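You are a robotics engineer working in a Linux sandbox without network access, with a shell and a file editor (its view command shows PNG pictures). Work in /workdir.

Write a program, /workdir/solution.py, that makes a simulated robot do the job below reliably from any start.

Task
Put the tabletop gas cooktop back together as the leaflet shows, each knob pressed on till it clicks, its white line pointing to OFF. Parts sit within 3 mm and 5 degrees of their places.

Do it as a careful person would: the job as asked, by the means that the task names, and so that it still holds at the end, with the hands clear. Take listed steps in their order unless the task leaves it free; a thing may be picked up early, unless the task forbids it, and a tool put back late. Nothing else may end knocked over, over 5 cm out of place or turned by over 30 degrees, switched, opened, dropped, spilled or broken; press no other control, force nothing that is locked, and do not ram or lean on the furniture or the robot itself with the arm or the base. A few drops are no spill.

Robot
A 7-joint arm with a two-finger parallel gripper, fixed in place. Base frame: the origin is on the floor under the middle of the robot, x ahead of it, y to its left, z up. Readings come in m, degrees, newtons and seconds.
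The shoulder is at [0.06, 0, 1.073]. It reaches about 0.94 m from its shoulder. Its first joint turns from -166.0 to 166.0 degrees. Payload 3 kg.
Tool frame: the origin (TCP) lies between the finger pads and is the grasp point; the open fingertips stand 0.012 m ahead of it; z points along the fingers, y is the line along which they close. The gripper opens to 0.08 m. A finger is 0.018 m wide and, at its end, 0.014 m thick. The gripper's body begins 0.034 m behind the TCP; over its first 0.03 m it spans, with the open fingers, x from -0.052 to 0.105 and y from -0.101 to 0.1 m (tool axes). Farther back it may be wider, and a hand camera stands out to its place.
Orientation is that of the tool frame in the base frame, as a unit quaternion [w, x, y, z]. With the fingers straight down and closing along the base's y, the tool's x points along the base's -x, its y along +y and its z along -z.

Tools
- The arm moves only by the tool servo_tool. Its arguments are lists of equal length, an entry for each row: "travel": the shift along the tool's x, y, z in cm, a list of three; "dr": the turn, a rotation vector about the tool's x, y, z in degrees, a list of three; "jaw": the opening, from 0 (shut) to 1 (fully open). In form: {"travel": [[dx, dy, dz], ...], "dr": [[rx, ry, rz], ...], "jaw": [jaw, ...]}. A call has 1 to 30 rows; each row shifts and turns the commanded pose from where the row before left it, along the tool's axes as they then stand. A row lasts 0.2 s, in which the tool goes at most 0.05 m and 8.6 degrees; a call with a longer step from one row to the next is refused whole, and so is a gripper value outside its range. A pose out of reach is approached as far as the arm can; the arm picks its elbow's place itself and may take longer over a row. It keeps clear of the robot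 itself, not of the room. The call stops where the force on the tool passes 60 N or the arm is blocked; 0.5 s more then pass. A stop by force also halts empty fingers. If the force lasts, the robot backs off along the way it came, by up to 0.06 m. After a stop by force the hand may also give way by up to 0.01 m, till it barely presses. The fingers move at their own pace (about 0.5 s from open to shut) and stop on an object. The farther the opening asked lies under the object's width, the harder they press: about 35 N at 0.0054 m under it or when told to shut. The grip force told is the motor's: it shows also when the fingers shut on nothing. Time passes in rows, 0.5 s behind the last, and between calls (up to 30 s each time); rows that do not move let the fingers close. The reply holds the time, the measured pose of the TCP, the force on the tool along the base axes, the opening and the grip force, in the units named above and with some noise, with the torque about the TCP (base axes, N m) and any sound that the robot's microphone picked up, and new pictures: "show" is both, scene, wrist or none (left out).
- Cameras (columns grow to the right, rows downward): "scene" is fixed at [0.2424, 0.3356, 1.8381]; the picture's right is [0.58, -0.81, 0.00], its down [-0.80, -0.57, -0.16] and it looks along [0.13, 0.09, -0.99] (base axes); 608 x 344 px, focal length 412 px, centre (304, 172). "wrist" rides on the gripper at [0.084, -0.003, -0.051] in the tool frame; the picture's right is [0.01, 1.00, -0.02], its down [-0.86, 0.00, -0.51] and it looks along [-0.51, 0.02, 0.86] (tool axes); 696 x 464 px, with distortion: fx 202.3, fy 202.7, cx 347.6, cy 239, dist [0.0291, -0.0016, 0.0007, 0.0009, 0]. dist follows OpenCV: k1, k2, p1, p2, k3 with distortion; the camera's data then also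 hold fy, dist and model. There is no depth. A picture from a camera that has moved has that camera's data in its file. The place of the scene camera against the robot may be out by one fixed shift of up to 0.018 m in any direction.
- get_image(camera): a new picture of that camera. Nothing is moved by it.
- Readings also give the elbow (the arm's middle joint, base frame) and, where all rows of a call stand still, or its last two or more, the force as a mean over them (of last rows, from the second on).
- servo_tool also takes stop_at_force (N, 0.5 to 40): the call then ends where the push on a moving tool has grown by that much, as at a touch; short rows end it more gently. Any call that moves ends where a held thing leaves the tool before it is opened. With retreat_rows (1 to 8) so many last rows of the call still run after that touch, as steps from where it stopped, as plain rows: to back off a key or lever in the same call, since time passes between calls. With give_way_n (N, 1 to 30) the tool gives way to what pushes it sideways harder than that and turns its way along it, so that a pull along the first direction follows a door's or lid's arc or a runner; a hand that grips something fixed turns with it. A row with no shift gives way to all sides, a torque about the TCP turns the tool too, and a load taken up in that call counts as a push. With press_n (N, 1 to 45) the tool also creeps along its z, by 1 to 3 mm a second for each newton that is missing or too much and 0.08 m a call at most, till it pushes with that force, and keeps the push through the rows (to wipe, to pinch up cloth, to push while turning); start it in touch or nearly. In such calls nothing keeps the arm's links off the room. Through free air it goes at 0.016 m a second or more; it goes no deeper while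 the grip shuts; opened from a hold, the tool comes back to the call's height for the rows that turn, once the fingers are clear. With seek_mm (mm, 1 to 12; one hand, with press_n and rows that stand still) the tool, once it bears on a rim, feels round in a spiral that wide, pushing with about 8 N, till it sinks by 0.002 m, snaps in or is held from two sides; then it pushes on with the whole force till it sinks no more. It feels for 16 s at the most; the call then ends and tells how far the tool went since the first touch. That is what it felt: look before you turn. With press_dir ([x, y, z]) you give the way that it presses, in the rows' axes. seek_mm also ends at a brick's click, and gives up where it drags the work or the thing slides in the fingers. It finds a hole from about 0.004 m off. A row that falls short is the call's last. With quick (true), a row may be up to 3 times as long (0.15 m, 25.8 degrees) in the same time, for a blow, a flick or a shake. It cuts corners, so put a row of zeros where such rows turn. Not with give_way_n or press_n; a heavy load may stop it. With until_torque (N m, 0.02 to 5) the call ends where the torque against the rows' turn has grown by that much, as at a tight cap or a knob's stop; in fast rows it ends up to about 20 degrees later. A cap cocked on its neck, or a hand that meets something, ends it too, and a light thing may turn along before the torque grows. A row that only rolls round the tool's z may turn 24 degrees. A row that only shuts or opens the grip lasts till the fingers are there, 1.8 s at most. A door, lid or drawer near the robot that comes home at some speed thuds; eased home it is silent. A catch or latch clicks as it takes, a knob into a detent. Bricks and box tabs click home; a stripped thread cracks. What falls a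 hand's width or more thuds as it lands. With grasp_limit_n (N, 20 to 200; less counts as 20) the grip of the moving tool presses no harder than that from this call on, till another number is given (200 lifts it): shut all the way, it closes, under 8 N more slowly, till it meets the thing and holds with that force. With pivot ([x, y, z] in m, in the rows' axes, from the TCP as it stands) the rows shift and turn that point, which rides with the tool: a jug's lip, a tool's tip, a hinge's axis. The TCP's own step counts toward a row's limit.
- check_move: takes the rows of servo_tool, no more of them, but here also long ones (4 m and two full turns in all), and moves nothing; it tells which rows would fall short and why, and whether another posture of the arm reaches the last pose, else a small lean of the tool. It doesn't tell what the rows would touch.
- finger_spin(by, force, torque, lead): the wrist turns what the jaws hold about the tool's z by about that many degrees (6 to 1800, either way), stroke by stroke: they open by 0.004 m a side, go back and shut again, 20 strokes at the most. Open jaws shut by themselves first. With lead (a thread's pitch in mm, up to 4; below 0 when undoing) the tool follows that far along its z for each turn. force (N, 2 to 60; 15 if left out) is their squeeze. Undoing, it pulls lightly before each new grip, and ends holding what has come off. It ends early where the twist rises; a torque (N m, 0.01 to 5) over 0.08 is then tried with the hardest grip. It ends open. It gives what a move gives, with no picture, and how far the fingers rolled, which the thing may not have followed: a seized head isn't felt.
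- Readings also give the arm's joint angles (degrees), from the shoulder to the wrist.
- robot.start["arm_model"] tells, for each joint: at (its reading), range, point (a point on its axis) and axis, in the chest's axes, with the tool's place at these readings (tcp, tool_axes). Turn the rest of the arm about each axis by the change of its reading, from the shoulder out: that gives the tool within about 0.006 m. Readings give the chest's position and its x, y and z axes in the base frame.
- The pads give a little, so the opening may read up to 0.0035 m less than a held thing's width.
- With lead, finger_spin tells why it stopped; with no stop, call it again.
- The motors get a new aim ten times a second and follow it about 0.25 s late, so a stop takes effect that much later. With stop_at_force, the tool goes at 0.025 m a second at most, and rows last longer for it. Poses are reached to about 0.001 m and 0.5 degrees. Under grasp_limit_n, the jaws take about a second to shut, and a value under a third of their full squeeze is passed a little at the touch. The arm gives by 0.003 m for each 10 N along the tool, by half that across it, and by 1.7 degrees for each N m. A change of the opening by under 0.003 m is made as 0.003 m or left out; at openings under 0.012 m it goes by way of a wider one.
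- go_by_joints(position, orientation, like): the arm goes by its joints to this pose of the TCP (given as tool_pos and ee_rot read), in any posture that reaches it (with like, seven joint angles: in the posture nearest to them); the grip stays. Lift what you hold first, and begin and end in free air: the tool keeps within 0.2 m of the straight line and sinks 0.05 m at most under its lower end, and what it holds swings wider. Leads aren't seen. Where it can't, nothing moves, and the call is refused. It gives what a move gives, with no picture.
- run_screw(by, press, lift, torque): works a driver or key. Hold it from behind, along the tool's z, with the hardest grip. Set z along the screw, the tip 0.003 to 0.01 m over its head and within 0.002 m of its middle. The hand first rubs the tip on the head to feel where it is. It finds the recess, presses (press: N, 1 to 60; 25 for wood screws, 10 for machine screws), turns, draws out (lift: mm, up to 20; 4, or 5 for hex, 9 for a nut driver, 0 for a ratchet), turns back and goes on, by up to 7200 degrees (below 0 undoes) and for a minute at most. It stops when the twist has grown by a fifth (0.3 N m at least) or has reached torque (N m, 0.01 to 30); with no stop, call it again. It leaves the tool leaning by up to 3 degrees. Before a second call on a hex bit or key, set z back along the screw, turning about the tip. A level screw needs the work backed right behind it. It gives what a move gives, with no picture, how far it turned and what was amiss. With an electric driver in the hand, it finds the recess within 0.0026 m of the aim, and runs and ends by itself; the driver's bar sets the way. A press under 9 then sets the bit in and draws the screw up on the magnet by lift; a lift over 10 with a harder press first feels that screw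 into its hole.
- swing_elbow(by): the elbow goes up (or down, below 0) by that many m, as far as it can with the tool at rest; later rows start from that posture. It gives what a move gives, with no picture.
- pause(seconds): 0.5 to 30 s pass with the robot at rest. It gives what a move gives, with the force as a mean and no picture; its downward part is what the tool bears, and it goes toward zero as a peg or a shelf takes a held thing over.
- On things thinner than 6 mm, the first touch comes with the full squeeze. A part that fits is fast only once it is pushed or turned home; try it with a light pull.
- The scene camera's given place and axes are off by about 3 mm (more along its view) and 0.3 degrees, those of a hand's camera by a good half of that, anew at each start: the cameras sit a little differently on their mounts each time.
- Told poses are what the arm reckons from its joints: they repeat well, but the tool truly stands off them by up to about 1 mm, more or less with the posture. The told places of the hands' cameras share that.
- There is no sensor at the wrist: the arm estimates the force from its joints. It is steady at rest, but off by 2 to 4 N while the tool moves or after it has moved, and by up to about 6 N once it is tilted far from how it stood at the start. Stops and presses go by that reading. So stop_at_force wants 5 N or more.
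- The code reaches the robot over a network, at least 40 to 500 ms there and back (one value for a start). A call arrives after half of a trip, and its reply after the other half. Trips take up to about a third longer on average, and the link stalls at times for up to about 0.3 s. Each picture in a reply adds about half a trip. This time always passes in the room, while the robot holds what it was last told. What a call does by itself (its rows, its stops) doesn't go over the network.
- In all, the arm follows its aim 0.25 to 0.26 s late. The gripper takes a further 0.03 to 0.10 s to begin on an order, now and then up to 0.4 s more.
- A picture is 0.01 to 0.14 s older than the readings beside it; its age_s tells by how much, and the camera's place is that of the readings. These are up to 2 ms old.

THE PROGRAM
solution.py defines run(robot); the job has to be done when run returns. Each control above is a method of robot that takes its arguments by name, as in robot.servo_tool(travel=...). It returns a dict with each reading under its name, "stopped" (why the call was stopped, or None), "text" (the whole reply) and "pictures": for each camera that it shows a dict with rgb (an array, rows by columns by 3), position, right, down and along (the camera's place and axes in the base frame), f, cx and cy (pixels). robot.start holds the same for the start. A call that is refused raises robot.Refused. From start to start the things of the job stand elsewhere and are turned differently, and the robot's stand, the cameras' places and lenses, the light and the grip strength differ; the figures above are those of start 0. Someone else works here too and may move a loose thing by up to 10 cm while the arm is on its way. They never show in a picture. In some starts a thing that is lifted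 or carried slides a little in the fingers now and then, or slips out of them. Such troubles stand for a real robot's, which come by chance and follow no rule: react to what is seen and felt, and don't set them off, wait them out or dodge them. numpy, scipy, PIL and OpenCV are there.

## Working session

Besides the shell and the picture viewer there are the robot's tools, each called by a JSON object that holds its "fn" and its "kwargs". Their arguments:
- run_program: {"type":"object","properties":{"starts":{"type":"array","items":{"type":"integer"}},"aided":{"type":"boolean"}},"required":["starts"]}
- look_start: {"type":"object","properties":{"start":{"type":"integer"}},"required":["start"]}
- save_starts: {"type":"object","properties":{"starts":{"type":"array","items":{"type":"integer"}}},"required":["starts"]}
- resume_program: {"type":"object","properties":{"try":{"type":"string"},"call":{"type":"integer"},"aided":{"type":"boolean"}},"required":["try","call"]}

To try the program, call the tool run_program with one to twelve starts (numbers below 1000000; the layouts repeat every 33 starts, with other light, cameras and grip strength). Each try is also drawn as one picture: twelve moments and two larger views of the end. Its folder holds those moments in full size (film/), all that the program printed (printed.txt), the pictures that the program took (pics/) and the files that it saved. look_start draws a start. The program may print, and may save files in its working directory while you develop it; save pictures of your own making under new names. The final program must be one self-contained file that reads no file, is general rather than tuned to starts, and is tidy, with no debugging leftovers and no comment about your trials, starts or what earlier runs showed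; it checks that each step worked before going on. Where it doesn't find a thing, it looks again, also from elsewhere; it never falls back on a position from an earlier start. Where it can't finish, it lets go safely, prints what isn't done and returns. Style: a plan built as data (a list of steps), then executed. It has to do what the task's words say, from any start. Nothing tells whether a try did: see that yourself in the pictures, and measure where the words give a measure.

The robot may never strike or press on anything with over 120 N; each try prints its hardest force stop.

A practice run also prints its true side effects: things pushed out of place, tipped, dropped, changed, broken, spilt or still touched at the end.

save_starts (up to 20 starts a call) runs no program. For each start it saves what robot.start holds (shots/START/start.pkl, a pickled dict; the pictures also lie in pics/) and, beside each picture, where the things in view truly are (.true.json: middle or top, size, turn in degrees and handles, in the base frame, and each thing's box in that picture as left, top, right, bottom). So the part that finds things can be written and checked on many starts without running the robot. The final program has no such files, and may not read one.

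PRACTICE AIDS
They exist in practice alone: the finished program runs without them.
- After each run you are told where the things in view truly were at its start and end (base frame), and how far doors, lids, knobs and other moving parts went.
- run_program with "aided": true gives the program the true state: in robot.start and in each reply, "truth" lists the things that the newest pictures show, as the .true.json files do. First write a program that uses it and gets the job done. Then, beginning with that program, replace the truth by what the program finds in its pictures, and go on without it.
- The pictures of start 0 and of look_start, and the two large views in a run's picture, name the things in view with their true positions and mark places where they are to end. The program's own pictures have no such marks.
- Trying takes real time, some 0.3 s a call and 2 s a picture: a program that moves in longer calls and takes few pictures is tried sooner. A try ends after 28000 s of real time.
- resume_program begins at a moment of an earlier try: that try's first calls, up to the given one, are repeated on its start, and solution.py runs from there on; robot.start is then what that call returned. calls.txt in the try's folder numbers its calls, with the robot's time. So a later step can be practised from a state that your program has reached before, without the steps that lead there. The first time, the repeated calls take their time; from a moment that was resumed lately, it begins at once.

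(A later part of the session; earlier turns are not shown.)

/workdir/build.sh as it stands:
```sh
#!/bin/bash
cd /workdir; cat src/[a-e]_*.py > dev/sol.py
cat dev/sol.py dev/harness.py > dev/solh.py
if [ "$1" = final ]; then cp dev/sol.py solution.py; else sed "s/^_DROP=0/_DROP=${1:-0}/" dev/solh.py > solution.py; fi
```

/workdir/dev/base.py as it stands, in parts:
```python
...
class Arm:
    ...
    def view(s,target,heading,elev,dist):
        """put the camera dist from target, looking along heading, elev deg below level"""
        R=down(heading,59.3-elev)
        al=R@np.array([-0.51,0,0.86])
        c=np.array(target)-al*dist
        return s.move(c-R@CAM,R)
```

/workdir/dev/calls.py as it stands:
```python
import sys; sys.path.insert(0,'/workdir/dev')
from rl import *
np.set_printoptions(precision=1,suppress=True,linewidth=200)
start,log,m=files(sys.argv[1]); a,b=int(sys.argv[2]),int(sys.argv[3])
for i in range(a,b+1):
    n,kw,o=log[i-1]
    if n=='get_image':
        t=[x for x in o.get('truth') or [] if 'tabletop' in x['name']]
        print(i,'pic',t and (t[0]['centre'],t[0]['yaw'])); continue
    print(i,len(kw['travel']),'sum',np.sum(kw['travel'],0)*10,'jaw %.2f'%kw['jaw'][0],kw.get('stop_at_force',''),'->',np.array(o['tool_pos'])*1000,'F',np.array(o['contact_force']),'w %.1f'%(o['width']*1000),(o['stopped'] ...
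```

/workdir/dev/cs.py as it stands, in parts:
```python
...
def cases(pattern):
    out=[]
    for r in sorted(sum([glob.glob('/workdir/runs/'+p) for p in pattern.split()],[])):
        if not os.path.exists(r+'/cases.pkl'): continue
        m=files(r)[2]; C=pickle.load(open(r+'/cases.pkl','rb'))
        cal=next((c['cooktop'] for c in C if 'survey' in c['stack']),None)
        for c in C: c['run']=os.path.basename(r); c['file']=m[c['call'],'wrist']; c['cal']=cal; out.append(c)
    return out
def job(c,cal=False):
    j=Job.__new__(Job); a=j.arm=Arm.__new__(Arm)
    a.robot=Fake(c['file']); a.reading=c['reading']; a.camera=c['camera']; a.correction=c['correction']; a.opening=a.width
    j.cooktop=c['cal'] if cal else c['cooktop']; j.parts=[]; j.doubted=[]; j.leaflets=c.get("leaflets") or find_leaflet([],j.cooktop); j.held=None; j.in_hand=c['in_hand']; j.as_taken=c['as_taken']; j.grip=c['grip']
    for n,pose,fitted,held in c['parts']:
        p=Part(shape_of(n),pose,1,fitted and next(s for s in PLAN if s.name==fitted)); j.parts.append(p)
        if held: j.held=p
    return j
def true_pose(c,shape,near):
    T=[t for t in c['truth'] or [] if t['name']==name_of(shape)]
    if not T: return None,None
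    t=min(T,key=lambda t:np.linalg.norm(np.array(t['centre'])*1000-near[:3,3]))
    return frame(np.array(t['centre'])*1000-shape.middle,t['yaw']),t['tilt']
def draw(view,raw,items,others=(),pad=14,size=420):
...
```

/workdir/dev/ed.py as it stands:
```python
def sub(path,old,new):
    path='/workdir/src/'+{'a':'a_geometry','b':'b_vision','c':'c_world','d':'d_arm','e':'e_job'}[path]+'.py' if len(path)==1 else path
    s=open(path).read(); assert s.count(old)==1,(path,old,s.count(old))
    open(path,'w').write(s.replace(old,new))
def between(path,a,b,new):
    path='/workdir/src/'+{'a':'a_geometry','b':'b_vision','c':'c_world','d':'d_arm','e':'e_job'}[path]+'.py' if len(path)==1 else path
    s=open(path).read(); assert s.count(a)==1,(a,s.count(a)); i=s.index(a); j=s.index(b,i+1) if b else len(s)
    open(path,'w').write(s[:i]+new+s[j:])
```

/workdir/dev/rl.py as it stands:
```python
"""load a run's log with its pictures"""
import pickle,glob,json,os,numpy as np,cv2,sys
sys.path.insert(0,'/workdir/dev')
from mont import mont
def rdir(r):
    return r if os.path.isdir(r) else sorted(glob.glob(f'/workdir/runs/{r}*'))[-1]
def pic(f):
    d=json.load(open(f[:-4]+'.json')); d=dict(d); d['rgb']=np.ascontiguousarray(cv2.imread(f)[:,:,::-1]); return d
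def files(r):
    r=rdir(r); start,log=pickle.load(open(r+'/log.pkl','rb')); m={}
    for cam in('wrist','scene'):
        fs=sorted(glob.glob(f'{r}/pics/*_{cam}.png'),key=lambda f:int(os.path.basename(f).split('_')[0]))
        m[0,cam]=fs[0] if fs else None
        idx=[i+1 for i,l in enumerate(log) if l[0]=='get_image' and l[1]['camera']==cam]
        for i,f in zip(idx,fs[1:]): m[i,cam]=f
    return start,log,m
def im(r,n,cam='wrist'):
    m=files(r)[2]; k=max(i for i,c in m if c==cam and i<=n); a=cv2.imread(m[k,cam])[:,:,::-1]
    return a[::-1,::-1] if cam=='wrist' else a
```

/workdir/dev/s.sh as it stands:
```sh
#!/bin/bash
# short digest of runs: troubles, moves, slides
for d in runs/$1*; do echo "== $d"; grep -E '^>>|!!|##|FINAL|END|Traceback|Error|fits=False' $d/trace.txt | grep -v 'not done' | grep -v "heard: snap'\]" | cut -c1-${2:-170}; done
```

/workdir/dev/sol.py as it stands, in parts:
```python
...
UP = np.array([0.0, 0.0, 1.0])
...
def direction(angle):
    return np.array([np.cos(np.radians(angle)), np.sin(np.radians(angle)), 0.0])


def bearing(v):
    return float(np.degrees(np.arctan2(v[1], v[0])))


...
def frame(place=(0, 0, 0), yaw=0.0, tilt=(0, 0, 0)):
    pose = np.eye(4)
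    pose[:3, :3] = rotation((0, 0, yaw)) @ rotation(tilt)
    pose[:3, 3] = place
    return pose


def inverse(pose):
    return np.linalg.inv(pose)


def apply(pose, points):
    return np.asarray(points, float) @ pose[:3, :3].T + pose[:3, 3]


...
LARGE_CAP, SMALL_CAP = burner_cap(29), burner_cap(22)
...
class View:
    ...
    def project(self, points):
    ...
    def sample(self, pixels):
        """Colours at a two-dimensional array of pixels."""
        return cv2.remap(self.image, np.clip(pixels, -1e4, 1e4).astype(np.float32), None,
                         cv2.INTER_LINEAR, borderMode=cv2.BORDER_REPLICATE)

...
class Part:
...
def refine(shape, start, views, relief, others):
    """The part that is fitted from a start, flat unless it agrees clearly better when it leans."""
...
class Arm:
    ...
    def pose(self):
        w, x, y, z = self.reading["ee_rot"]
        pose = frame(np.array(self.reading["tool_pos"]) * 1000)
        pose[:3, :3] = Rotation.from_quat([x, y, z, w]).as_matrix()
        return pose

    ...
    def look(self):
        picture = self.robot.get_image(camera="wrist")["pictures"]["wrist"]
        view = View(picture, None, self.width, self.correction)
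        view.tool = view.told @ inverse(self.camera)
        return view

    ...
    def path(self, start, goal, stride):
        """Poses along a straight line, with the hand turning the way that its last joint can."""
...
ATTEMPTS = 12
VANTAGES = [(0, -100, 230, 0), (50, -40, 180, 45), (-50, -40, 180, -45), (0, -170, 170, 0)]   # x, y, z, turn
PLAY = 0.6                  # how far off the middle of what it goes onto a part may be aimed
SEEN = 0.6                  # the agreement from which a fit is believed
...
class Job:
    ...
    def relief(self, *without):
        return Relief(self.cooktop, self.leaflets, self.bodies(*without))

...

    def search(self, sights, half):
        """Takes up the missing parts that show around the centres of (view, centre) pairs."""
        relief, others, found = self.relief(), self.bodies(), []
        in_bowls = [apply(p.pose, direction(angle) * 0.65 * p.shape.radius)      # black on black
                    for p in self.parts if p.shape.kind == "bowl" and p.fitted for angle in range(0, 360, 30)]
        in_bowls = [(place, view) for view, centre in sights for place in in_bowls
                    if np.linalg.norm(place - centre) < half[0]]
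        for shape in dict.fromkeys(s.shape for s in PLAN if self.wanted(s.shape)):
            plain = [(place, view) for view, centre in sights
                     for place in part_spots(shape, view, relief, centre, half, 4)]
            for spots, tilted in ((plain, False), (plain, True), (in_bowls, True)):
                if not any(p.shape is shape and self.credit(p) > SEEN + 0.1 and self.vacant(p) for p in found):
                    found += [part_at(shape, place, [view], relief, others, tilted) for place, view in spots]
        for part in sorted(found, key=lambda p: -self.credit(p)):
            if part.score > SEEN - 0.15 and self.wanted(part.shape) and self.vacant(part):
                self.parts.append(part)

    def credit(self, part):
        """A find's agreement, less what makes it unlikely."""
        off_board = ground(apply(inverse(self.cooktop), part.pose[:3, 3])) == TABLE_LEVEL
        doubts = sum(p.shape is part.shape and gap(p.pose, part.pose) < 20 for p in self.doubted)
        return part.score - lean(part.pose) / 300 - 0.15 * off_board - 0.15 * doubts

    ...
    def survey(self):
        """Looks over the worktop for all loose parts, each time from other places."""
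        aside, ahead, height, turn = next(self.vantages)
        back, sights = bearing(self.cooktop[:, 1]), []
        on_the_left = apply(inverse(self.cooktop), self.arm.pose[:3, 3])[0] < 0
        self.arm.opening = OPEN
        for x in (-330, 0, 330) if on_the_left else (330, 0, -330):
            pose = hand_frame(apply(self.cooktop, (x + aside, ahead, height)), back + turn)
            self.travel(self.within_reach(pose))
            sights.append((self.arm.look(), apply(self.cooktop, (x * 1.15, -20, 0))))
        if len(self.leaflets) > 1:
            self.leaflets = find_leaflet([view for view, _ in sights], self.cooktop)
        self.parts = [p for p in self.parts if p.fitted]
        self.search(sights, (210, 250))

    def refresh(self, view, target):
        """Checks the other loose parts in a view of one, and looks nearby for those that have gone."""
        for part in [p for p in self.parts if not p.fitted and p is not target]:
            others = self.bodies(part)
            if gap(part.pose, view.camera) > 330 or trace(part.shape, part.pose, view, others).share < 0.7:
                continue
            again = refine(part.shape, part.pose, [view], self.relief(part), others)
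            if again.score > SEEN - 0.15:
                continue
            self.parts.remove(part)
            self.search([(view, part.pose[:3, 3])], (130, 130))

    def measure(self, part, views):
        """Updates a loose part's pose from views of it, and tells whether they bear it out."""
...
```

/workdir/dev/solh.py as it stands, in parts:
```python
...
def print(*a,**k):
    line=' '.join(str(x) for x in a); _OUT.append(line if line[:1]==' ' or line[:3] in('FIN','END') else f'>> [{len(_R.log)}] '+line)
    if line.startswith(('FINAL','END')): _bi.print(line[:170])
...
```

{"fn": "run_program", "kwargs": {"starts": [15,49,18,19,20,21,22]}}

```text
start 15: the program ran to its end; ended at 405 s after 300 calls; force stops 0; side effects: none; picture: runs/021_start15/film.png
truly, at the start (base frame, m): large drip bowl middle [0.185, 0.609, 0.759], turned -46.0 degrees; large burner head middle [0.261, 0.475, 0.76], turned 99.0 degrees; large burner cap middle [0.417, 0.308, 0.758], turned -51.0 degrees; large pan support middle [0.306, 0.739, 0.776], turned -46.0 degrees; small drip bowl middle [0.735, 0.035, 0.756], turned -29.0 degrees; small burner head middle [0.496, 0.25, 0.76], turned 163.0 degrees; small burner cap middle [0.355, 0.359, 0.758], turned -90.0 degrees; small pan support middle [0.866, 0.276, 0.775], turned 113.0 degrees; cooktop knob middle [0.088, 0.677, 0.763], turned 17.0 degrees; cooktop knob middle [0.73, 0.364, 0.763], turned -170.0 degrees
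truly, at the end (base frame, m): large drip bowl middle [0.448, 0.571, 0.809], turned -77.0 degrees; large burner head middle [0.449, 0.571, 0.817], turned -173.0 degrees; large burner cap middle [0.449, 0.572, 0.829], turned -52.0 degrees; large pan support middle [0.449, 0.572, 0.826], turned -46.0 degrees; small drip bowl middle [0.601, 0.412, 0.809], turned -1.0 degrees; small burner head middle [0.601, 0.412, 0.817], turned 162.0 degrees; small burner cap middle [0.6, 0.412, 0.829], turned -92.0 degrees; small pan support middle [0.602, 0.412, 0.826], turned 134.0 degrees; cooktop knob middle [0.467, 0.381, 0.815], turned -46.0 degrees; cooktop knob middle [0.405, 0.446, 0.815], turned -46.0 degrees; tabletop gas cooktop middle [0.503, 0.478, 0.783], turned -46.0 degrees; cooktop board middle [0.469, 0.446, 0.746], turned -46.0 degrees
END cpu 30 calls 300 t 405 fmax 52

start 49: the program ran to its end; ended at 501 s after 295 calls; force stops 0; side effects: none; picture: runs/021_start49/film.png
truly, at the start (base frame, m): large drip bowl middle [0.092, 0.651, 0.749], turned -43.0 degrees; large burner head middle [0.326, 0.385, 0.75], turned -27.0 degrees; large burner cap middle [0.153, 0.485, 0.748], turned -74.0 degrees; large pan support middle [0.205, 0.787, 0.766], turned -43.0 degrees; small drip bowl middle [0.616, 0.121, 0.749], turned 48.0 degrees; small burner head middle [0.404, 0.315, 0.75], turned 180.0 degrees; small burner cap middle [0.232, 0.455, 0.748], turned 166.0 degrees; small pan support middle [0.735, 0.363, 0.766], turned -50.0 degrees; cooktop knob middle [0.01, 0.731, 0.753], turned 179.0 degrees; cooktop knob middle [0.664, 0.269, 0.753], turned 26.0 degrees; cooktop board middle [0.385, 0.503, 0.736], turned -43.0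 degrees; tabletop gas cooktop middle [0.417, 0.537, 0.773], turned -43.0 degrees
truly, at the end (base frame, m): large drip bowl middle [0.358, 0.628, 0.799], turned -57.0 degrees; large burner head middle [0.358, 0.628, 0.807], turned -25.0 degrees; large burner cap middle [0.357, 0.627, 0.819], turned -71.0 degrees; large pan support middle [0.358, 0.629, 0.816], turned -43.0 degrees; small drip bowl middle [0.518, 0.479, 0.799], turned 81.0 degrees; small burner head middle [0.518, 0.478, 0.807], turned -176.0 degrees; small burner cap middle [0.519, 0.478, 0.819], turned 120.0 degrees; small pan support middle [0.519, 0.479, 0.816], turned -43.0 degrees; cooktop knob middle [0.321, 0.5, 0.806], turned -43.0 degrees; cooktop knob middle [0.387, 0.439, 0.806], turned -43.0 degrees; tabletop gas cooktop middle [0.417, 0.537, 0.773], turned -43.0 degrees; cooktop board middle [0.385, 0.503, 0.736], turned -43.0 degrees
END cpu 57 calls 295 t 501 fmax 22

start 18: the program ran to its end; ended at 374 s after 288 calls; force stops 0; side effects: none; picture: runs/021_start18/film.png
truly, at the start (base frame, m): large drip bowl middle [0.191, 0.578, 0.755], turned -38.0 degrees; large burner head middle [0.267, 0.435, 0.756], turned 15.0 degrees; large burner cap middle [0.446, 0.329, 0.754], turned -72.0 degrees; large pan support middle [0.291, 0.725, 0.772], turned -38.0 degrees; small drip bowl middle [0.675, 0.218, 0.755], turned -42.0 degrees; small burner head middle [0.573, 0.229, 0.756], turned -144.0 degrees; small burner cap middle [0.362, 0.399, 0.754], turned 145.0 degrees; small pan support middle [0.834, 0.379, 0.772], turned 37.0 degrees; cooktop knob middle [0.182, 0.763, 0.759], turned 66.0 degrees; cooktop knob middle [0.798, 0.166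, 0.759], turned 127.0 degrees
truly, at the end (base frame, m): large drip bowl middle [0.459, 0.58, 0.805], turned -60.0 degrees; large burner head middle [0.459, 0.579, 0.813], turned 98.0 degrees; large burner cap middle [0.459, 0.58, 0.825], turned -95.0 degrees; large pan support middle [0.459, 0.581, 0.822], turned -38.0 degrees; small drip bowl middle [0.632, 0.446, 0.805], turned -20.0 degrees; small burner head middle [0.634, 0.444, 0.813], turned -135.0 degrees; small burner cap middle [0.634, 0.445, 0.825], turned 122.0 degrees; small pan support middle [0.633, 0.446, 0.822], turned -38.0 degrees; cooktop knob middle [0.435, 0.449, 0.811], turned -38.0 degrees; cooktop knob middle [0.506, 0.394, 0.811], turned -37.0 degrees; tabletop gas cooktop middle [0.526, 0.495, 0.779], turned -38.0 degrees; cooktop board middle [0.497, 0.459, 0.742], turned -38.0 degrees
END cpu 33 calls 288 t 374 fmax 44

start 19: the program ran to its end; ended at 399 s after 302 calls; force stops 0; side effects: none; picture: runs/021_start19/film.png
truly, at the start (base frame, m): large drip bowl middle [0.389, 0.51, 0.755], turned -58.0 degrees; large burner head middle [0.395, 0.385, 0.756], turned -30.0 degrees; large burner cap middle [0.545, 0.192, 0.754], turned 100.0 degrees; large pan support middle [0.532, 0.614, 0.772], turned -58.0 degrees; small drip bowl middle [0.753, 0.027, 0.755], turned 164.0 degrees; small burner head middle [0.519, 0.261, 0.756], turned 95.0 degrees; small burner cap middle [0.588, 0.133, 0.754], turned -162.0 degrees; small pan support middle [0.924, 0.0, 0.772], turned 170.0 degrees; cooktop knob middle [0.423, 0.687, 0.759], turned -6.0 degrees; cooktop knob middle [0.893, 0.159, 0.759], turned -77.0 degrees; tabletop gas cooktop middle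 [0.674, 0.319, 0.779], turned -58.0 degrees; cooktop board middle [0.635, 0.294, 0.742], turned -58.0 degrees
truly, at the end (base frame, m): large drip bowl middle [0.64, 0.421, 0.805], turned -69.0 degrees; large burner head middle [0.639, 0.42, 0.813], turned 46.0 degrees; large burner cap middle [0.639, 0.421, 0.825], turned 135.0 degrees; large pan support middle [0.639, 0.422, 0.822], turned -58.0 degrees; small drip bowl middle [0.758, 0.237, 0.805], turned -178.0 degrees; small burner head middle [0.758, 0.236, 0.813], turned 82.0 degrees; small burner cap middle [0.757, 0.237, 0.825], turned -160.0 degrees; small pan support middle [0.759, 0.236, 0.822], turned 123.0 degrees; cooktop knob middle [0.621, 0.231, 0.811], turned -57.0 degrees; cooktop knob middle [0.572, 0.307, 0.811], turned -57.0 degrees; tabletop gas cooktop middle [0.674, 0.319, 0.779], turned -57.0 degrees; cooktop board middle [0.635, 0.294, 0.742], turned -58.0 degrees
END cpu 28 calls 302 t 398 fmax 15

start 20: the program ran to its end; ended at 333 s after 267 calls; force stops 0; side effects: none; picture: runs/021_start20/film.png
truly, at the start (base frame, m): large drip bowl middle [0.107, 0.594, 0.753], turned -46.0 degrees; large burner head middle [0.327, 0.291, 0.754], turned 77.0 degrees; large burner cap middle [0.177, 0.466, 0.752], turned -95.0 degrees; large pan support middle [0.305, 0.762, 0.77], turned 155.0 degrees; small drip bowl middle [0.556, 0.082, 0.753], turned 26.0 degrees; small burner head middle [0.242, 0.387, 0.754], turned 47.0 degrees; small burner cap middle [0.405, 0.21, 0.752], turned 53.0 degrees; small pan support middle [0.692, 0.24, 0.77], turned 153.0 degrees; cooktop knob middle [0.07, 0.707, 0.757], turned -92.0 degrees; cooktop knob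 middle [0.715, 0.136, 0.757], turned -98.0 degrees; tabletop gas cooktop middle [0.426, 0.463, 0.777], turned -46.0 degrees; cooktop board middle [0.393, 0.431, 0.74], turned -46.0 degrees
truly, at the end (base frame, m): large drip bowl middle [0.372, 0.557, 0.803], turned -76.0 degrees; large burner head middle [0.371, 0.556, 0.811], turned 165.0 degrees; large burner cap middle [0.371, 0.556, 0.823], turned -66.0 degrees; large pan support middle [0.373, 0.558, 0.82], turned 134.0 degrees; small drip bowl middle [0.524, 0.398, 0.803], turned 56.0 degrees; small burner head middle [0.524, 0.398, 0.811], turned 31.0 degrees; small burner cap middle [0.524, 0.398, 0.823], turned 50.0 degrees; small pan support middle [0.524, 0.398, 0.82], turned 134.0 degrees; cooktop knob middle [0.328, 0.431, 0.809], turned -46.0 degrees; cooktop knob middle [0.391, 0.367, 0.809], turned -46.0 degrees; tabletop gas cooktop middle [0.426, 0.463, 0.777], turned -46.0 degrees; cooktop board middle [0.393, 0.431, 0.74], turned -46.0 degrees
END cpu 27 calls 267 t 333 fmax 14

start 21: the program ran to its end; ended at 372 s after 278 calls; force stops 0; side effects: none; picture: runs/021_start21/film.png
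truly, at the start (base frame, m): large drip bowl middle [0.236, 0.61, 0.748], turned -55.0 degrees; large burner head middle [0.301, 0.443, 0.749], turned 163.0 degrees; large burner cap middle [0.41, 0.268, 0.747], turned 21.0 degrees; large pan support middle [0.375, 0.72, 0.765], turned -55.0 degrees; small drip bowl middle [0.579, 0.098, 0.748], turned 12.0 degrees; small burner head middle [0.346, 0.362, 0.749], turned -122.0 degrees; small burner cap middle [0.482, 0.188, 0.747], turned 161.0 degrees; small pan support middle [0.797, 0.225, 0.765], turned -178.0 degrees; cooktop knob middle [0.277, 0.777, 0.752], turned 98.0 degrees; cooktop knob middle [0.663, -0.046, 0.748], turned -143.0 degrees; tabletop gas cooktop middle [0.53, 0.432, 0.772], turned -55.0 degrees; cooktop board middle [0.492, 0.405, 0.735], turned -55.0 degrees
truly, at the end (base frame, m): large drip bowl middle [0.492, 0.532, 0.798], turned -81.0 degrees; large burner head middle [0.492, 0.533, 0.806], turned -117.0 degrees; large burner cap middle [0.492, 0.532, 0.818], turned 55.0 degrees; large pan support middle [0.492, 0.533, 0.815], turned -55.0 degrees; small drip bowl middle [0.618, 0.352, 0.798], turned 47.0 degrees; small burner head middle [0.617, 0.352, 0.806], turned -132.0 degrees; small burner cap middle [0.618, 0.352, 0.818], turned 166.0 degrees; small pan support middle [0.617, 0.351, 0.815], turned 125.0 degrees; cooktop knob middle [0.429, 0.416, 0.804], turned -55.0 degrees; cooktop knob middle [0.481, 0.342, 0.804], turned -55.0 degrees; tabletop gas cooktop middle [0.53, 0.432, 0.772], turned -55.0 degrees; cooktop board middle [0.492, 0.405, 0.735], turned -55.0 degrees
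END cpu 29 calls 278 t 372 fmax 49

start 22: the program ran to its end; ended at 373 s after 280 calls; force stops 0; side effects: none; picture: runs/021_start22/film.png
truly, at the start (base frame, m): large drip bowl middle [0.159, 0.645, 0.761], turned -36.0 degrees; large burner head middle [0.411, 0.384, 0.762], turned -136.0 degrees; large burner cap middle [0.26, 0.504, 0.76], turned 132.0 degrees; large pan support middle [0.256, 0.793, 0.778], turned -36.0 degrees; small drip bowl middle [0.75, 0.36, 0.761], turned -67.0 degrees; small burner head middle [0.562, 0.304, 0.762], turned 178.0 degrees; small burner cap middle [0.34, 0.482, 0.76], turned 59.0 degrees; small pan support middle [0.851, 0.236, 0.775], turned -115.0 degrees; cooktop knob middle [0.133, 0.801, 0.765], turned 156.0 degrees; cooktop knob middle [0.725, 0.17, 0.765], turned -171.0 degrees
truly, at the end (base frame, m): large drip bowl middle [0.426, 0.652, 0.811], turned -58.0 degrees; large burner head middle [0.426, 0.653, 0.819], turned -37.0 degrees; large burner cap middle [0.425, 0.653, 0.831], turned 140.0 degrees; large pan support middle [0.425, 0.653, 0.828], turned -36.0 degrees; small drip bowl middle [0.603, 0.521, 0.811], turned -28.0 degrees; small burner head middle [0.603, 0.521, 0.819], turned -173.0 degrees; small burner cap middle [0.603, 0.521, 0.831], turned 38.0 degrees; small pan support middle [0.603, 0.521, 0.828], turned -127.0 degrees; cooktop knob middle [0.404, 0.522, 0.817], turned -37.0 degrees; cooktop knob middle [0.476, 0.468, 0.817], turned -36.0 degrees; tabletop gas cooktop middle [0.494, 0.569, 0.785], turned -36.0 degrees; cooktop board middle [0.467, 0.532, 0.748], turned -36.0 degrees
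END cpu 32 calls 280 t 373 fmax 48
```

```bash
cd /workdir && cat > dev/chk.py <<'E'
"""offsets (mm) of the true end places from the seats; line: start, xy of LB LH LC LS SB SH SC SS K K cooktop, yaw"""
import sys,numpy as np
seats=np.array([(-105,30)]*4+[(115,30)]*4+[(-45,-88),(45,-88)],float)-(0,3.4)
for l in sys.stdin:
    v=np.array(l.split(),float); p=v[1:21].reshape(10,2)-v[21:23]; best=None
    for y in np.radians(v[23]+np.linspace(-.5,.5,21)):
        q=p@np.array([[np.cos(y),-np.sin(y)],[np.sin(y),np.cos(y)]])
        if q[8,0]>q[9,0]: q[[8,9]]=q[[9,8]]
        d=np.linalg.norm(q-seats,axis=1)
        if best is None or d@d<best@best: best=d
    print(int(v[0]),best.round(1),'max %.1f'%best.max())
E
python dev/chk.py <<'E'
15 448 571 449 571 449 572 449 572 601 412 601 412 600 412 602 412 467 381 405 446 503 478 -46
49 358 628 358 628 357 627 358 629 518 479 518 478 519 478 519 479 321 500 387 439 417 537 -43
18 459 580 459 579 459 580 459 581 632 446 634 444 634 445 633 446 435 449 506 394 526 495 -38
19 640 421 639 420 639 421 639 422 758 237 758 236 757 237 759 236 621 231 572 307 674 319 -57
20 372 557 371 556 371 556 373 558 524 398 524 398 524 398 524 398 328 431 391 367 426 463 -46
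21 492 532 492 533 492 532 492 533 618 352 617 352 618 352 617 351 429 416 481 342 530 432 -55
22 426 652 426 653 425 653 425 653 603 521 603 521 603 521 603 521 404 522 476 468 494 569 -36
E
dev/s.sh 021 140 | uniq | head -60; grep -h press_home runs/021*/trace.txt | awk '{print $(NF-3),$(NF-2),$(NF-1),$NF}'
```

```text
15 [2.2 1.5 0.8 0.8 1.3 1.3 2.  1.2 1.7 1.6] max 2.2
49 [0.2 0.2 1.5 1.1 1.6 1.4 0.4 0.9 1.1 0.9] max 1.6
18 [0.2 1.2 0.2 0.8 1.3 1.9 1.1 0.4 1.2 1.2] max 1.9
19 [0.8 1.8 0.9 0.6 0.7 0.9 1.6 0.8 0.9 0.9] max 1.8
20 [0.5 1.8 1.8 1.  1.  1.  1.  1.  1.5 0.3] max 1.8
21 [1.4 0.4 1.4 0.4 0.9 0.8 0.9 1.7 0.9 1. ] max 1.7
22 [1.  0.6 0.4 0.4 1.2 1.2 1.2 1.2 0.6 0.8] max 1.2
== runs/021_start15
  [214 t=291 cpu=0.5] choose_grasp w=21 cost 2.5 fits=False at [ 0.  0. 25.] twist 86 tilt 0 slack 39
  [222 t=303 cpu=0.0] check_hold w=12.1 score 0.85 d=[-1.6  0.2  2. ] r=[ 0.1 -0.1  0. ]  at [238.2  90.  -26.6] yaw -109 lean 0.2 !!SLIDE
END cpu 30 calls 300 t 405 fmax 52
== runs/021_start18
      [269] ## servo_tool {'press_n': 10, 'seek_mm': 3} ['the tool went since the first touch: [-0.0003, -0.001, 0.0003]', 'stopped in row 3
END cpu 33 calls 288 t 374 fmax 44
== runs/021_start19
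      [124] ## servo_tool {} ['heard: thud'] [-1.5, 0.5, 0.3] 0.0483
      [125] ## servo_tool {} ['stopped in row 1: the held thing left the tool; the commanded pose is now the measured one'] [-1.4, 0.1, 0.4]
>> [125] large burner cap: the arm was stopped: stopped in row 1: the held thing left the tool; the commanded pose is now the measured one
  [225 t=290 cpu=0.3] choose_grasp w=27 cost 9.3 fits=False at [ 0.9 -1.7 29. ] twist 151 tilt 23 slack 19
  [234 t=304 cpu=0.0] check_hold w=13.8 score 0.96 d=[1.5 3.7 1.2] r=[-9.7  4.3 -2.2]  at [253.1 103.2 -25.2] yaw -51 lean 1.5 !!SLIDE
  [285 t=379 cpu=0.0] check_hold w=12.5 score 0.82 d=[-0.3 -0.   2.6] r=[ 0.   0.1 -0.1]  at [ 44.6 -86.9  34.3] yaw 0 lean 0.2 !!SLIDE
END cpu 28 calls 302 t 398 fmax 15
== runs/021_start20
>> [141] small burner cap: it has been moved
END cpu 27 calls 267 t 333 fmax 14
== runs/021_start21
  [53 t=88 cpu=0.0] check_hold w=3.2 score 0.78 d=[-0.4 -0.2 -2.2] r=[-1.1 -0.2  0.1]  at [ 302. -146.  -23.] yaw 55 lean 1.5 !!SLIDE
END cpu 29 calls 278 t 372 fmax 49
== runs/021_start22
END cpu 32 calls 280 t 373 fmax 48
== runs/021_start49
>> [98] small burner head: it isn't where it was seen
  [117 t=211 cpu=0.1] check_hold w=42.8 score 0.91 d=[ 0.1 -0.1  3.7] r=[ 0.6  0.3 -0. ]  at [114.5  30.2  34.5] yaw 45 lean 0.6 !!SLIDE
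>> [159] small burner cap: it isn't where it was seen
  [224 t=384 cpu=0.1] check_hold w=6.8 score 0.96 d=[3.7 0.  3.1] r=[ 0.   4.7 -0. ]  at [112.   28.1  36.9] yaw 90 lean 4.7 !!SLIDE
  [276 t=471 cpu=0.0] check_hold w=12.3 score 0.79 d=[-0.4 -0.   2.7] r=[0.  0.1 0. ]  at [ 44.5 -86.4  34.2] yaw 0 lean 0.2 !!SLIDE
END cpu 57 calls 295 t 501 fmax 22
27.8:34 27.7:42 26.8:47* 26.8:1
27.2:33 27.1:41 26.3:46* 26.4:0
27.6:34 27.4:40 26.4:40* 26.4:2
27.6:31 27.6:35 26.5:41* 26.5:0
28.8:-0 28.4:7 27.3:12* 27.3:2
43.7:2 30.5:4 29.4:10* 29.4:3
44.0:2 41.3:2 26.6:0* 26.6:-0
28.0:0 27.8:8 26.6:13* 26.6:3
29.1:35 28.8:42 27.7:44* 27.7:-1
27.7:40 27.7:43 26.7:46* 26.7:-1
29.1:40 29.0:42 27.8:44* 27.8:1
27.6:25 27.6:31 26.4:36* 26.5:3
27.5:2 27.3:7 26.3:14* 26.3:2
29.6:8 29.5:16 28.9:22* 29.0:4
```

```bash
cd /workdir && python dev/calls.py 021_start19 119 126; grep -A4 "^>> \[125" runs/021_start19/trace.txt | cut -c1-140; grep -E "small burner (head|cap)|survey" runs/021_start49/trace.txt | cut -c1-140
```

```text
119 1 sum [1.1 0.  6.1] jaw 0.89 12 -> [543.5 191.8 788.3] F [-0.1  0.1  0.5] w 71.0 
120 8 sum [ 3.8  0.  21.6] jaw 0.89 9 -> [543.9 191.6 766.8] F [-0.7  0.7  0.9] w 71.0 
121 1 sum [0. 0. 0.] jaw 0.00  -> [543.9 191.7 766.9] F [-0.2  0.7  1.6] w 56.6 
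122 4 sum [ -4.4   0.  -24.6] jaw 0.00  -> [543.3 192.1 791.9] F [-1.2  0.1 -1.6] w 56.6 
123 pic []
124 3 sum [-12.3   0.  -68.6] jaw 0.00  -> [543.7 191.5 861.8] F [-1.5  0.5  0.3] w 48.3 
125 9 sum [-180.6  150.7   24.2] jaw 0.00  -> [544.7 195.1 861.8] F [-1.4  0.1  0.4] w 0.0 stopped in row 1: the held thing left th
126 1 sum [0. 0. 0.] jaw 0.00  -> [544.6 194.9 861.8] F [-1.2  0.1  0.1] w 0.0 
>> [125] large burner cap: the arm was stopped: stopped in row 1: the held thing left the tool; the commanded pose is now the measured one
  [129 t=174 cpu=0.1] measure large burner cap True 1.00 at [  27.3 -174.6  -49.5] yaw 58 lean 0.1 
  [129 t=174 cpu=0.1] choose_grasp w=58 cost 0.0 fits=True at [ 0.   0.  18.5] twist 8 tilt 0 slack 277
  [132 t=177 cpu=0.1] measure large burner cap True 1.00 at [  27.3 -174.6  -49.5] yaw 58 lean 0.1 
  [137 t=183 cpu=0.0] check_hold w=57.3 score 0.88 d=[-0.   0.2 -0.1] r=[0.  0.1 0. ]  at [  26.8 -174.9  -25.1] yaw 58 lean 0.2
  [21 t=44 cpu=11.6] survey leaflet at [-30.4 205.9 -58. ] yaw -6 lean 0.0
      small burner cap 1.00 at [ -78.2 -181.8  -49. ] yaw 43 lean 0.0 
      small burner head 0.81 at [ 142.6 -166.9  -50.2] yaw 43 lean 0.1 
  [94 t=165 cpu=0.2] measure small burner head False 0.62 at [16.2 -8.8  3.6] yaw 41 lean 34.5 
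  [96 t=168 cpu=0.2] measure small burner head False 0.82 at [-95.1  50.9  27.5] yaw 40 lean 32.1 
  [98 t=173 cpu=0.2] measure small burner head False 0.46 at [-102.5   24.8   28.4] yaw 34 lean 29.7 
>> [98] small burner head: it isn't where it was seen
  [104 t=184 cpu=6.8] survey leaflet at [-30.4 205.9 -58. ] yaw -6 lean 0.0
      small burner cap 1.00 at [ -77.7 -181.2  -48.9] yaw 43 lean 0.3 
      small burner head 0.78 at [ 142.1 -165.9  -50.1] yaw 43 lean 0.1 
  [106 t=194 cpu=0.1] measure small burner head True 0.88 at [ 142.5 -166.3  -50. ] yaw 43 lean 0.1 
  [109 t=198 cpu=0.1] measure small burner head True 0.88 at [ 142.5 -166.3  -50. ] yaw 43 lean 0.1 
  [127 t=223 cpu=0.0] sits small burner head True 0.83 off [-1.   0.2 -0. ] 
  [133 t=232 cpu=8.8] survey leaflet at [-30.4 205.9 -58. ] yaw -6 lean 0.0
      small burner cap 0.70 at [121.   63.2  10.4] yaw 37 lean 33.5 
  [159 t=280 cpu=0.2] measure small burner cap False 0.70 at [121.   63.2  10.4] yaw 37 lean 33.5 
>> [159] small burner cap: it isn't where it was seen
  [165 t=291 cpu=5.4] survey leaflet at [-30.4 205.9 -58. ] yaw -6 lean 0.0
      small burner cap 1.00 at [ -77.9 -182.1  -49.2] yaw 43 lean 0.1 
  [167 t=299 cpu=0.1] measure small burner cap True 1.00 at [ -78.4 -182.5  -49.3] yaw 43 lean 0.3 
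  [170 t=304 cpu=0.1] measure small burner cap True 1.00 at [ -78.4 -182.5  -49.1] yaw 43 lean 0.5 
  [187 t=328 cpu=0.0] sits small burner cap True 0.76 off [-0.2  0.3  0. ] 
```

```bash
cd /workdir && cat > dev/e7.py <<'E'
from ed import *
sub('e','''    def search(self, sights, half):
        """Takes up the missing parts that show around the centres of (view, centre) pairs."""
''','''    def search(self, sights, half, stale=()):
        """Takes up the missing parts that show around the centres of (view, centre) pairs.

        The `stale` parts stay where they were last seen unless they show clearly.
        """
        self.parts = [p for p in self.parts if p not in stale]
''')
sub('e','''        for part in sorted(found, key=lambda p: -self.credit(p)):''','''        found += [Part(p.shape, p.pose, min(p.score, SEEN + 0.15)) for p in stale]
        for part in sorted(found, key=lambda p: -self.credit(p)):''')
sub('e','''        self.parts = [p for p in self.parts if p.fitted]
        self.search(sights, (210, 250))''','''        self.search(sights, (210, 250), [p for p in self.parts if not p.fitted])''')
sub('e','''            again = refine(part.shape, part.pose, [view], self.relief(part), others)
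            if again.score > SEEN - 0.15:
                continue
            self.parts.remove(part)
            self.search([(view, part.pose[:3, 3])], (130, 130))
''','''            if refine(part.shape, part.pose, [view], self.relief(part), others).score < SEEN - 0.15:
                self.search([(view, part.pose[:3, 3])], (130, 130), [part])
''')
E
cd dev && python e7.py && cd .. && ./build.sh; sed -n '/\[104 /,/\[106/p;/\[133 /,/\[14[0-9] /p' runs/021_start49/trace.txt | cut -c1-120; cat > dev/t2.py <<'E'
from cs import *
C=[c for c in cases('021_start49') if 'survey' in c['stack']]
a=[pic(c['file'])['rgb'][::-1,::-1] for c in C[3:9]]
cv2.imwrite('/tmp/a.png',cv2.resize(np.vstack([np.hstack(a[:3]),np.hstack(a[3:])])[:,:,::-1],None,fx=.8,fy=.8,interpolation=cv2.INTER_AREA))
E
python dev/t2.py
```

```text
  [104 t=184 cpu=6.8] survey leaflet at [-30.4 205.9 -58. ] yaw -6 lean 0.0
      small burner cap 1.00 at [ -77.7 -181.2  -48.9] yaw 43 lean 0.3 
      large burner cap 1.00 at [-157.6 -213.2  -49.6] yaw 43 lean 0.3 
      large pan support 0.98 at [-324.6   42.5  -49.7] yaw 90 lean 0.1 
      cooktop knob 0.97 at [-429.4 -131.3  -49.7] yaw -138 lean 0.3 
      small pan support 0.96 at [351.6  94.9 -49.8] yaw 83 lean 0.2 
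      cooktop knob 0.95 at [363.8 -22.2 -50. ] yaw 69 lean 0.1 
      small burner head 0.78 at [ 142.1 -165.9  -50.1] yaw 43 lean 0.1 
  [106 t=194 cpu=0.1] measure small burner head True 0.88 at [ 142.5 -166.3  -50. ] yaw 43 lean 0.1 
  [133 t=232 cpu=8.8] survey leaflet at [-30.4 205.9 -58. ] yaw -6 lean 0.0
      small pan support 1.00 at [351.2  94.  -49.8] yaw 83 lean 0.1 
      large burner cap 0.99 at [-158.2 -214.3  -49.8] yaw 43 lean 0.2 
      large pan support 0.99 at [-325.    42.3  -49.8] yaw 90 lean 0.1 
      cooktop knob 0.98 at [363.5 -22.8 -49.7] yaw 68 lean 0.2 
      cooktop knob 0.94 at [-429.8 -131.6  -50.1] yaw -138 lean 0.2 
      small burner cap 0.70 at [121.   63.2  10.4] yaw 37 lean 33.5 
  [135 t=244 cpu=0.1] measure large burner cap True 0.99 at [-157.7 -214.1  -49.7] yaw 43 lean 0.1 
  [135 t=244 cpu=0.1] choose_grasp w=58 cost 0.0 fits=True at [ 0.   0.  18.5] twist -4 tilt 0 slack 300
  [138 t=249 cpu=0.1] measure large burner cap True 0.99 at [-157.8 -214.1  -49.8] yaw 43 lean 0.2 
  [143 t=257 cpu=0.0] check_hold w=56.8 score 0.83 d=[-0.  -0.1  0. ] r=[0.1 0.1 0. ]  at [-157.9 -214.5  -25. ] yaw 43 
```

View /tmp/a.png

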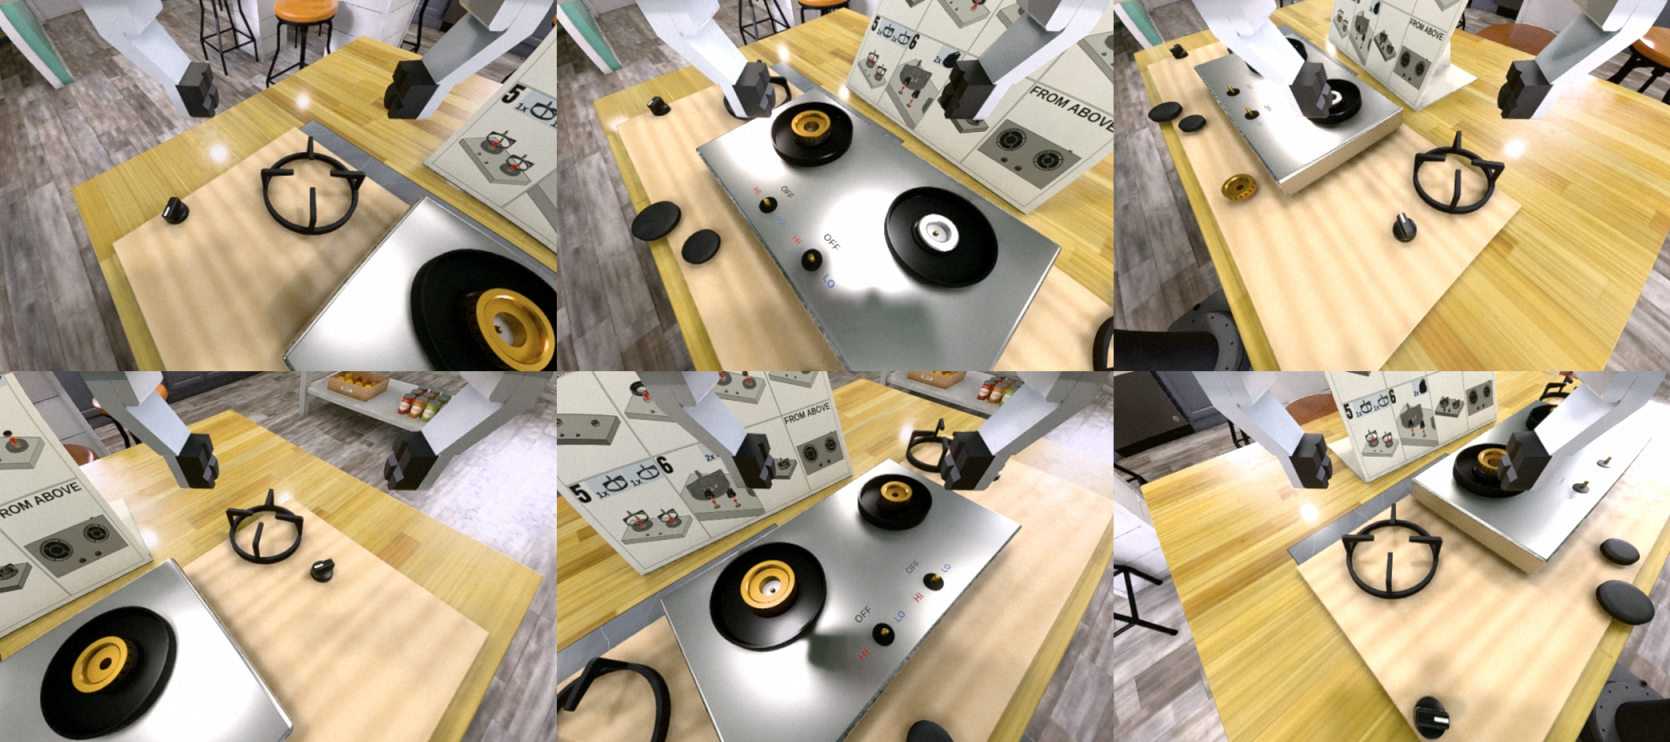

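```bash
cd /workdir && python - <<'E'
import sys; sys.path.insert(0,'dev')
from ed import *
sub('e','(50, -40, 180, 45), (-50, -40, 180, -45)','(0, -130, 210, 40), (0, -130, 210, -40)')
E
./build.sh; cat > dev/t10.py <<'E'
from cs import *
def ring(shape,pose,view):
    """deepest dark line round the top"""
    R=shape.radius; angles=np.arange(0,360,4); radii=np.arange(R-16,R-2.4,0.75)
    toward=bearing(apply(inverse(pose),view.eye))
    out=[]
    for sel in (np.arange(-60,61,3),np.arange(120,241,3)):
        pts=apply(pose,np.array([[direction(a+toward)*r+UP*13.6 for a in sel] for r in radii]))
        out.append(view.sample(view.project(pts)).mean((1,2)))
    return out
np.set_printoptions(precision=0)
for c in cases('019_start35'):
    if c['call'] in(133,136,150,153,193,196):
        j=job(c); v=j.arm.look(); p=next(p for p in j.parts if p.shape is LARGE_CAP); j.measure(p,[v]); a,b=ring(LARGE_CAP,p.pose,v)
        print(c['call'],a.round().astype(int),b.round().astype(int))
ims=[]
for c in cases('019_start35'):
    if c['call'] in(133,150,153,156,193,196,213,215):
        j=job(c); v=j.arm.look(); tp,_=true_pose(c,LARGE_CAP,frame()); raw=np.clip(pic(c['file'])['rgb']*2.5,0,255)
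        ims.append(draw(v,raw,[(LARGE_CAP,tp,(255,0,0))],size=300))
cv2.imwrite('/tmp/a.png',np.hstack(ims[:6])[:,:,::-1])
E
python dev/t10.py
```

```text
133 [48 47 46 45 44 42 41 40 39 38 37 35 34 33 32 31 30 29 28] [45 45 44 44 44 44 45 45 45 46 46 47 47 47 46 44 42 40 38]
136 [20 19 18 18 17 17 17 17 16 16 17 17 17 17 18 19 19 20 20] [25 25 24 24 24 23 23 23 23 23 23 23 24 24 24 24 24 23 23]
150 [30 30 30 29 29 28 27 23 19 13  8 11 15 16 17 18 19 20 20] [24 24 25 25 26 26 27 27 28 28 29 29 29 28 25 22 19 18 17]
153 [15 15 15 14 13 13 11  8  5  3  2  3  5  5  6  7  8  9 10] [2 2 2 2 2 2 3 3 3 4 4 5 5 5 6 6 7 8 9]
193 [23 24 24 24 25 25 24 20 16 12  8 11 16 18 20 22 24 26 27] [26 27 28 29 31 32 34 35 37 38 39 40 40 39 39 42 45 46 46]
196 [17 16 16 15 14 14 12  8  5  2  2  4  6  6  7  9 10 11 12] [10 10 10 11 11 11 11 11 12 12 13 13 13 13 13 13 13 14 15]
```

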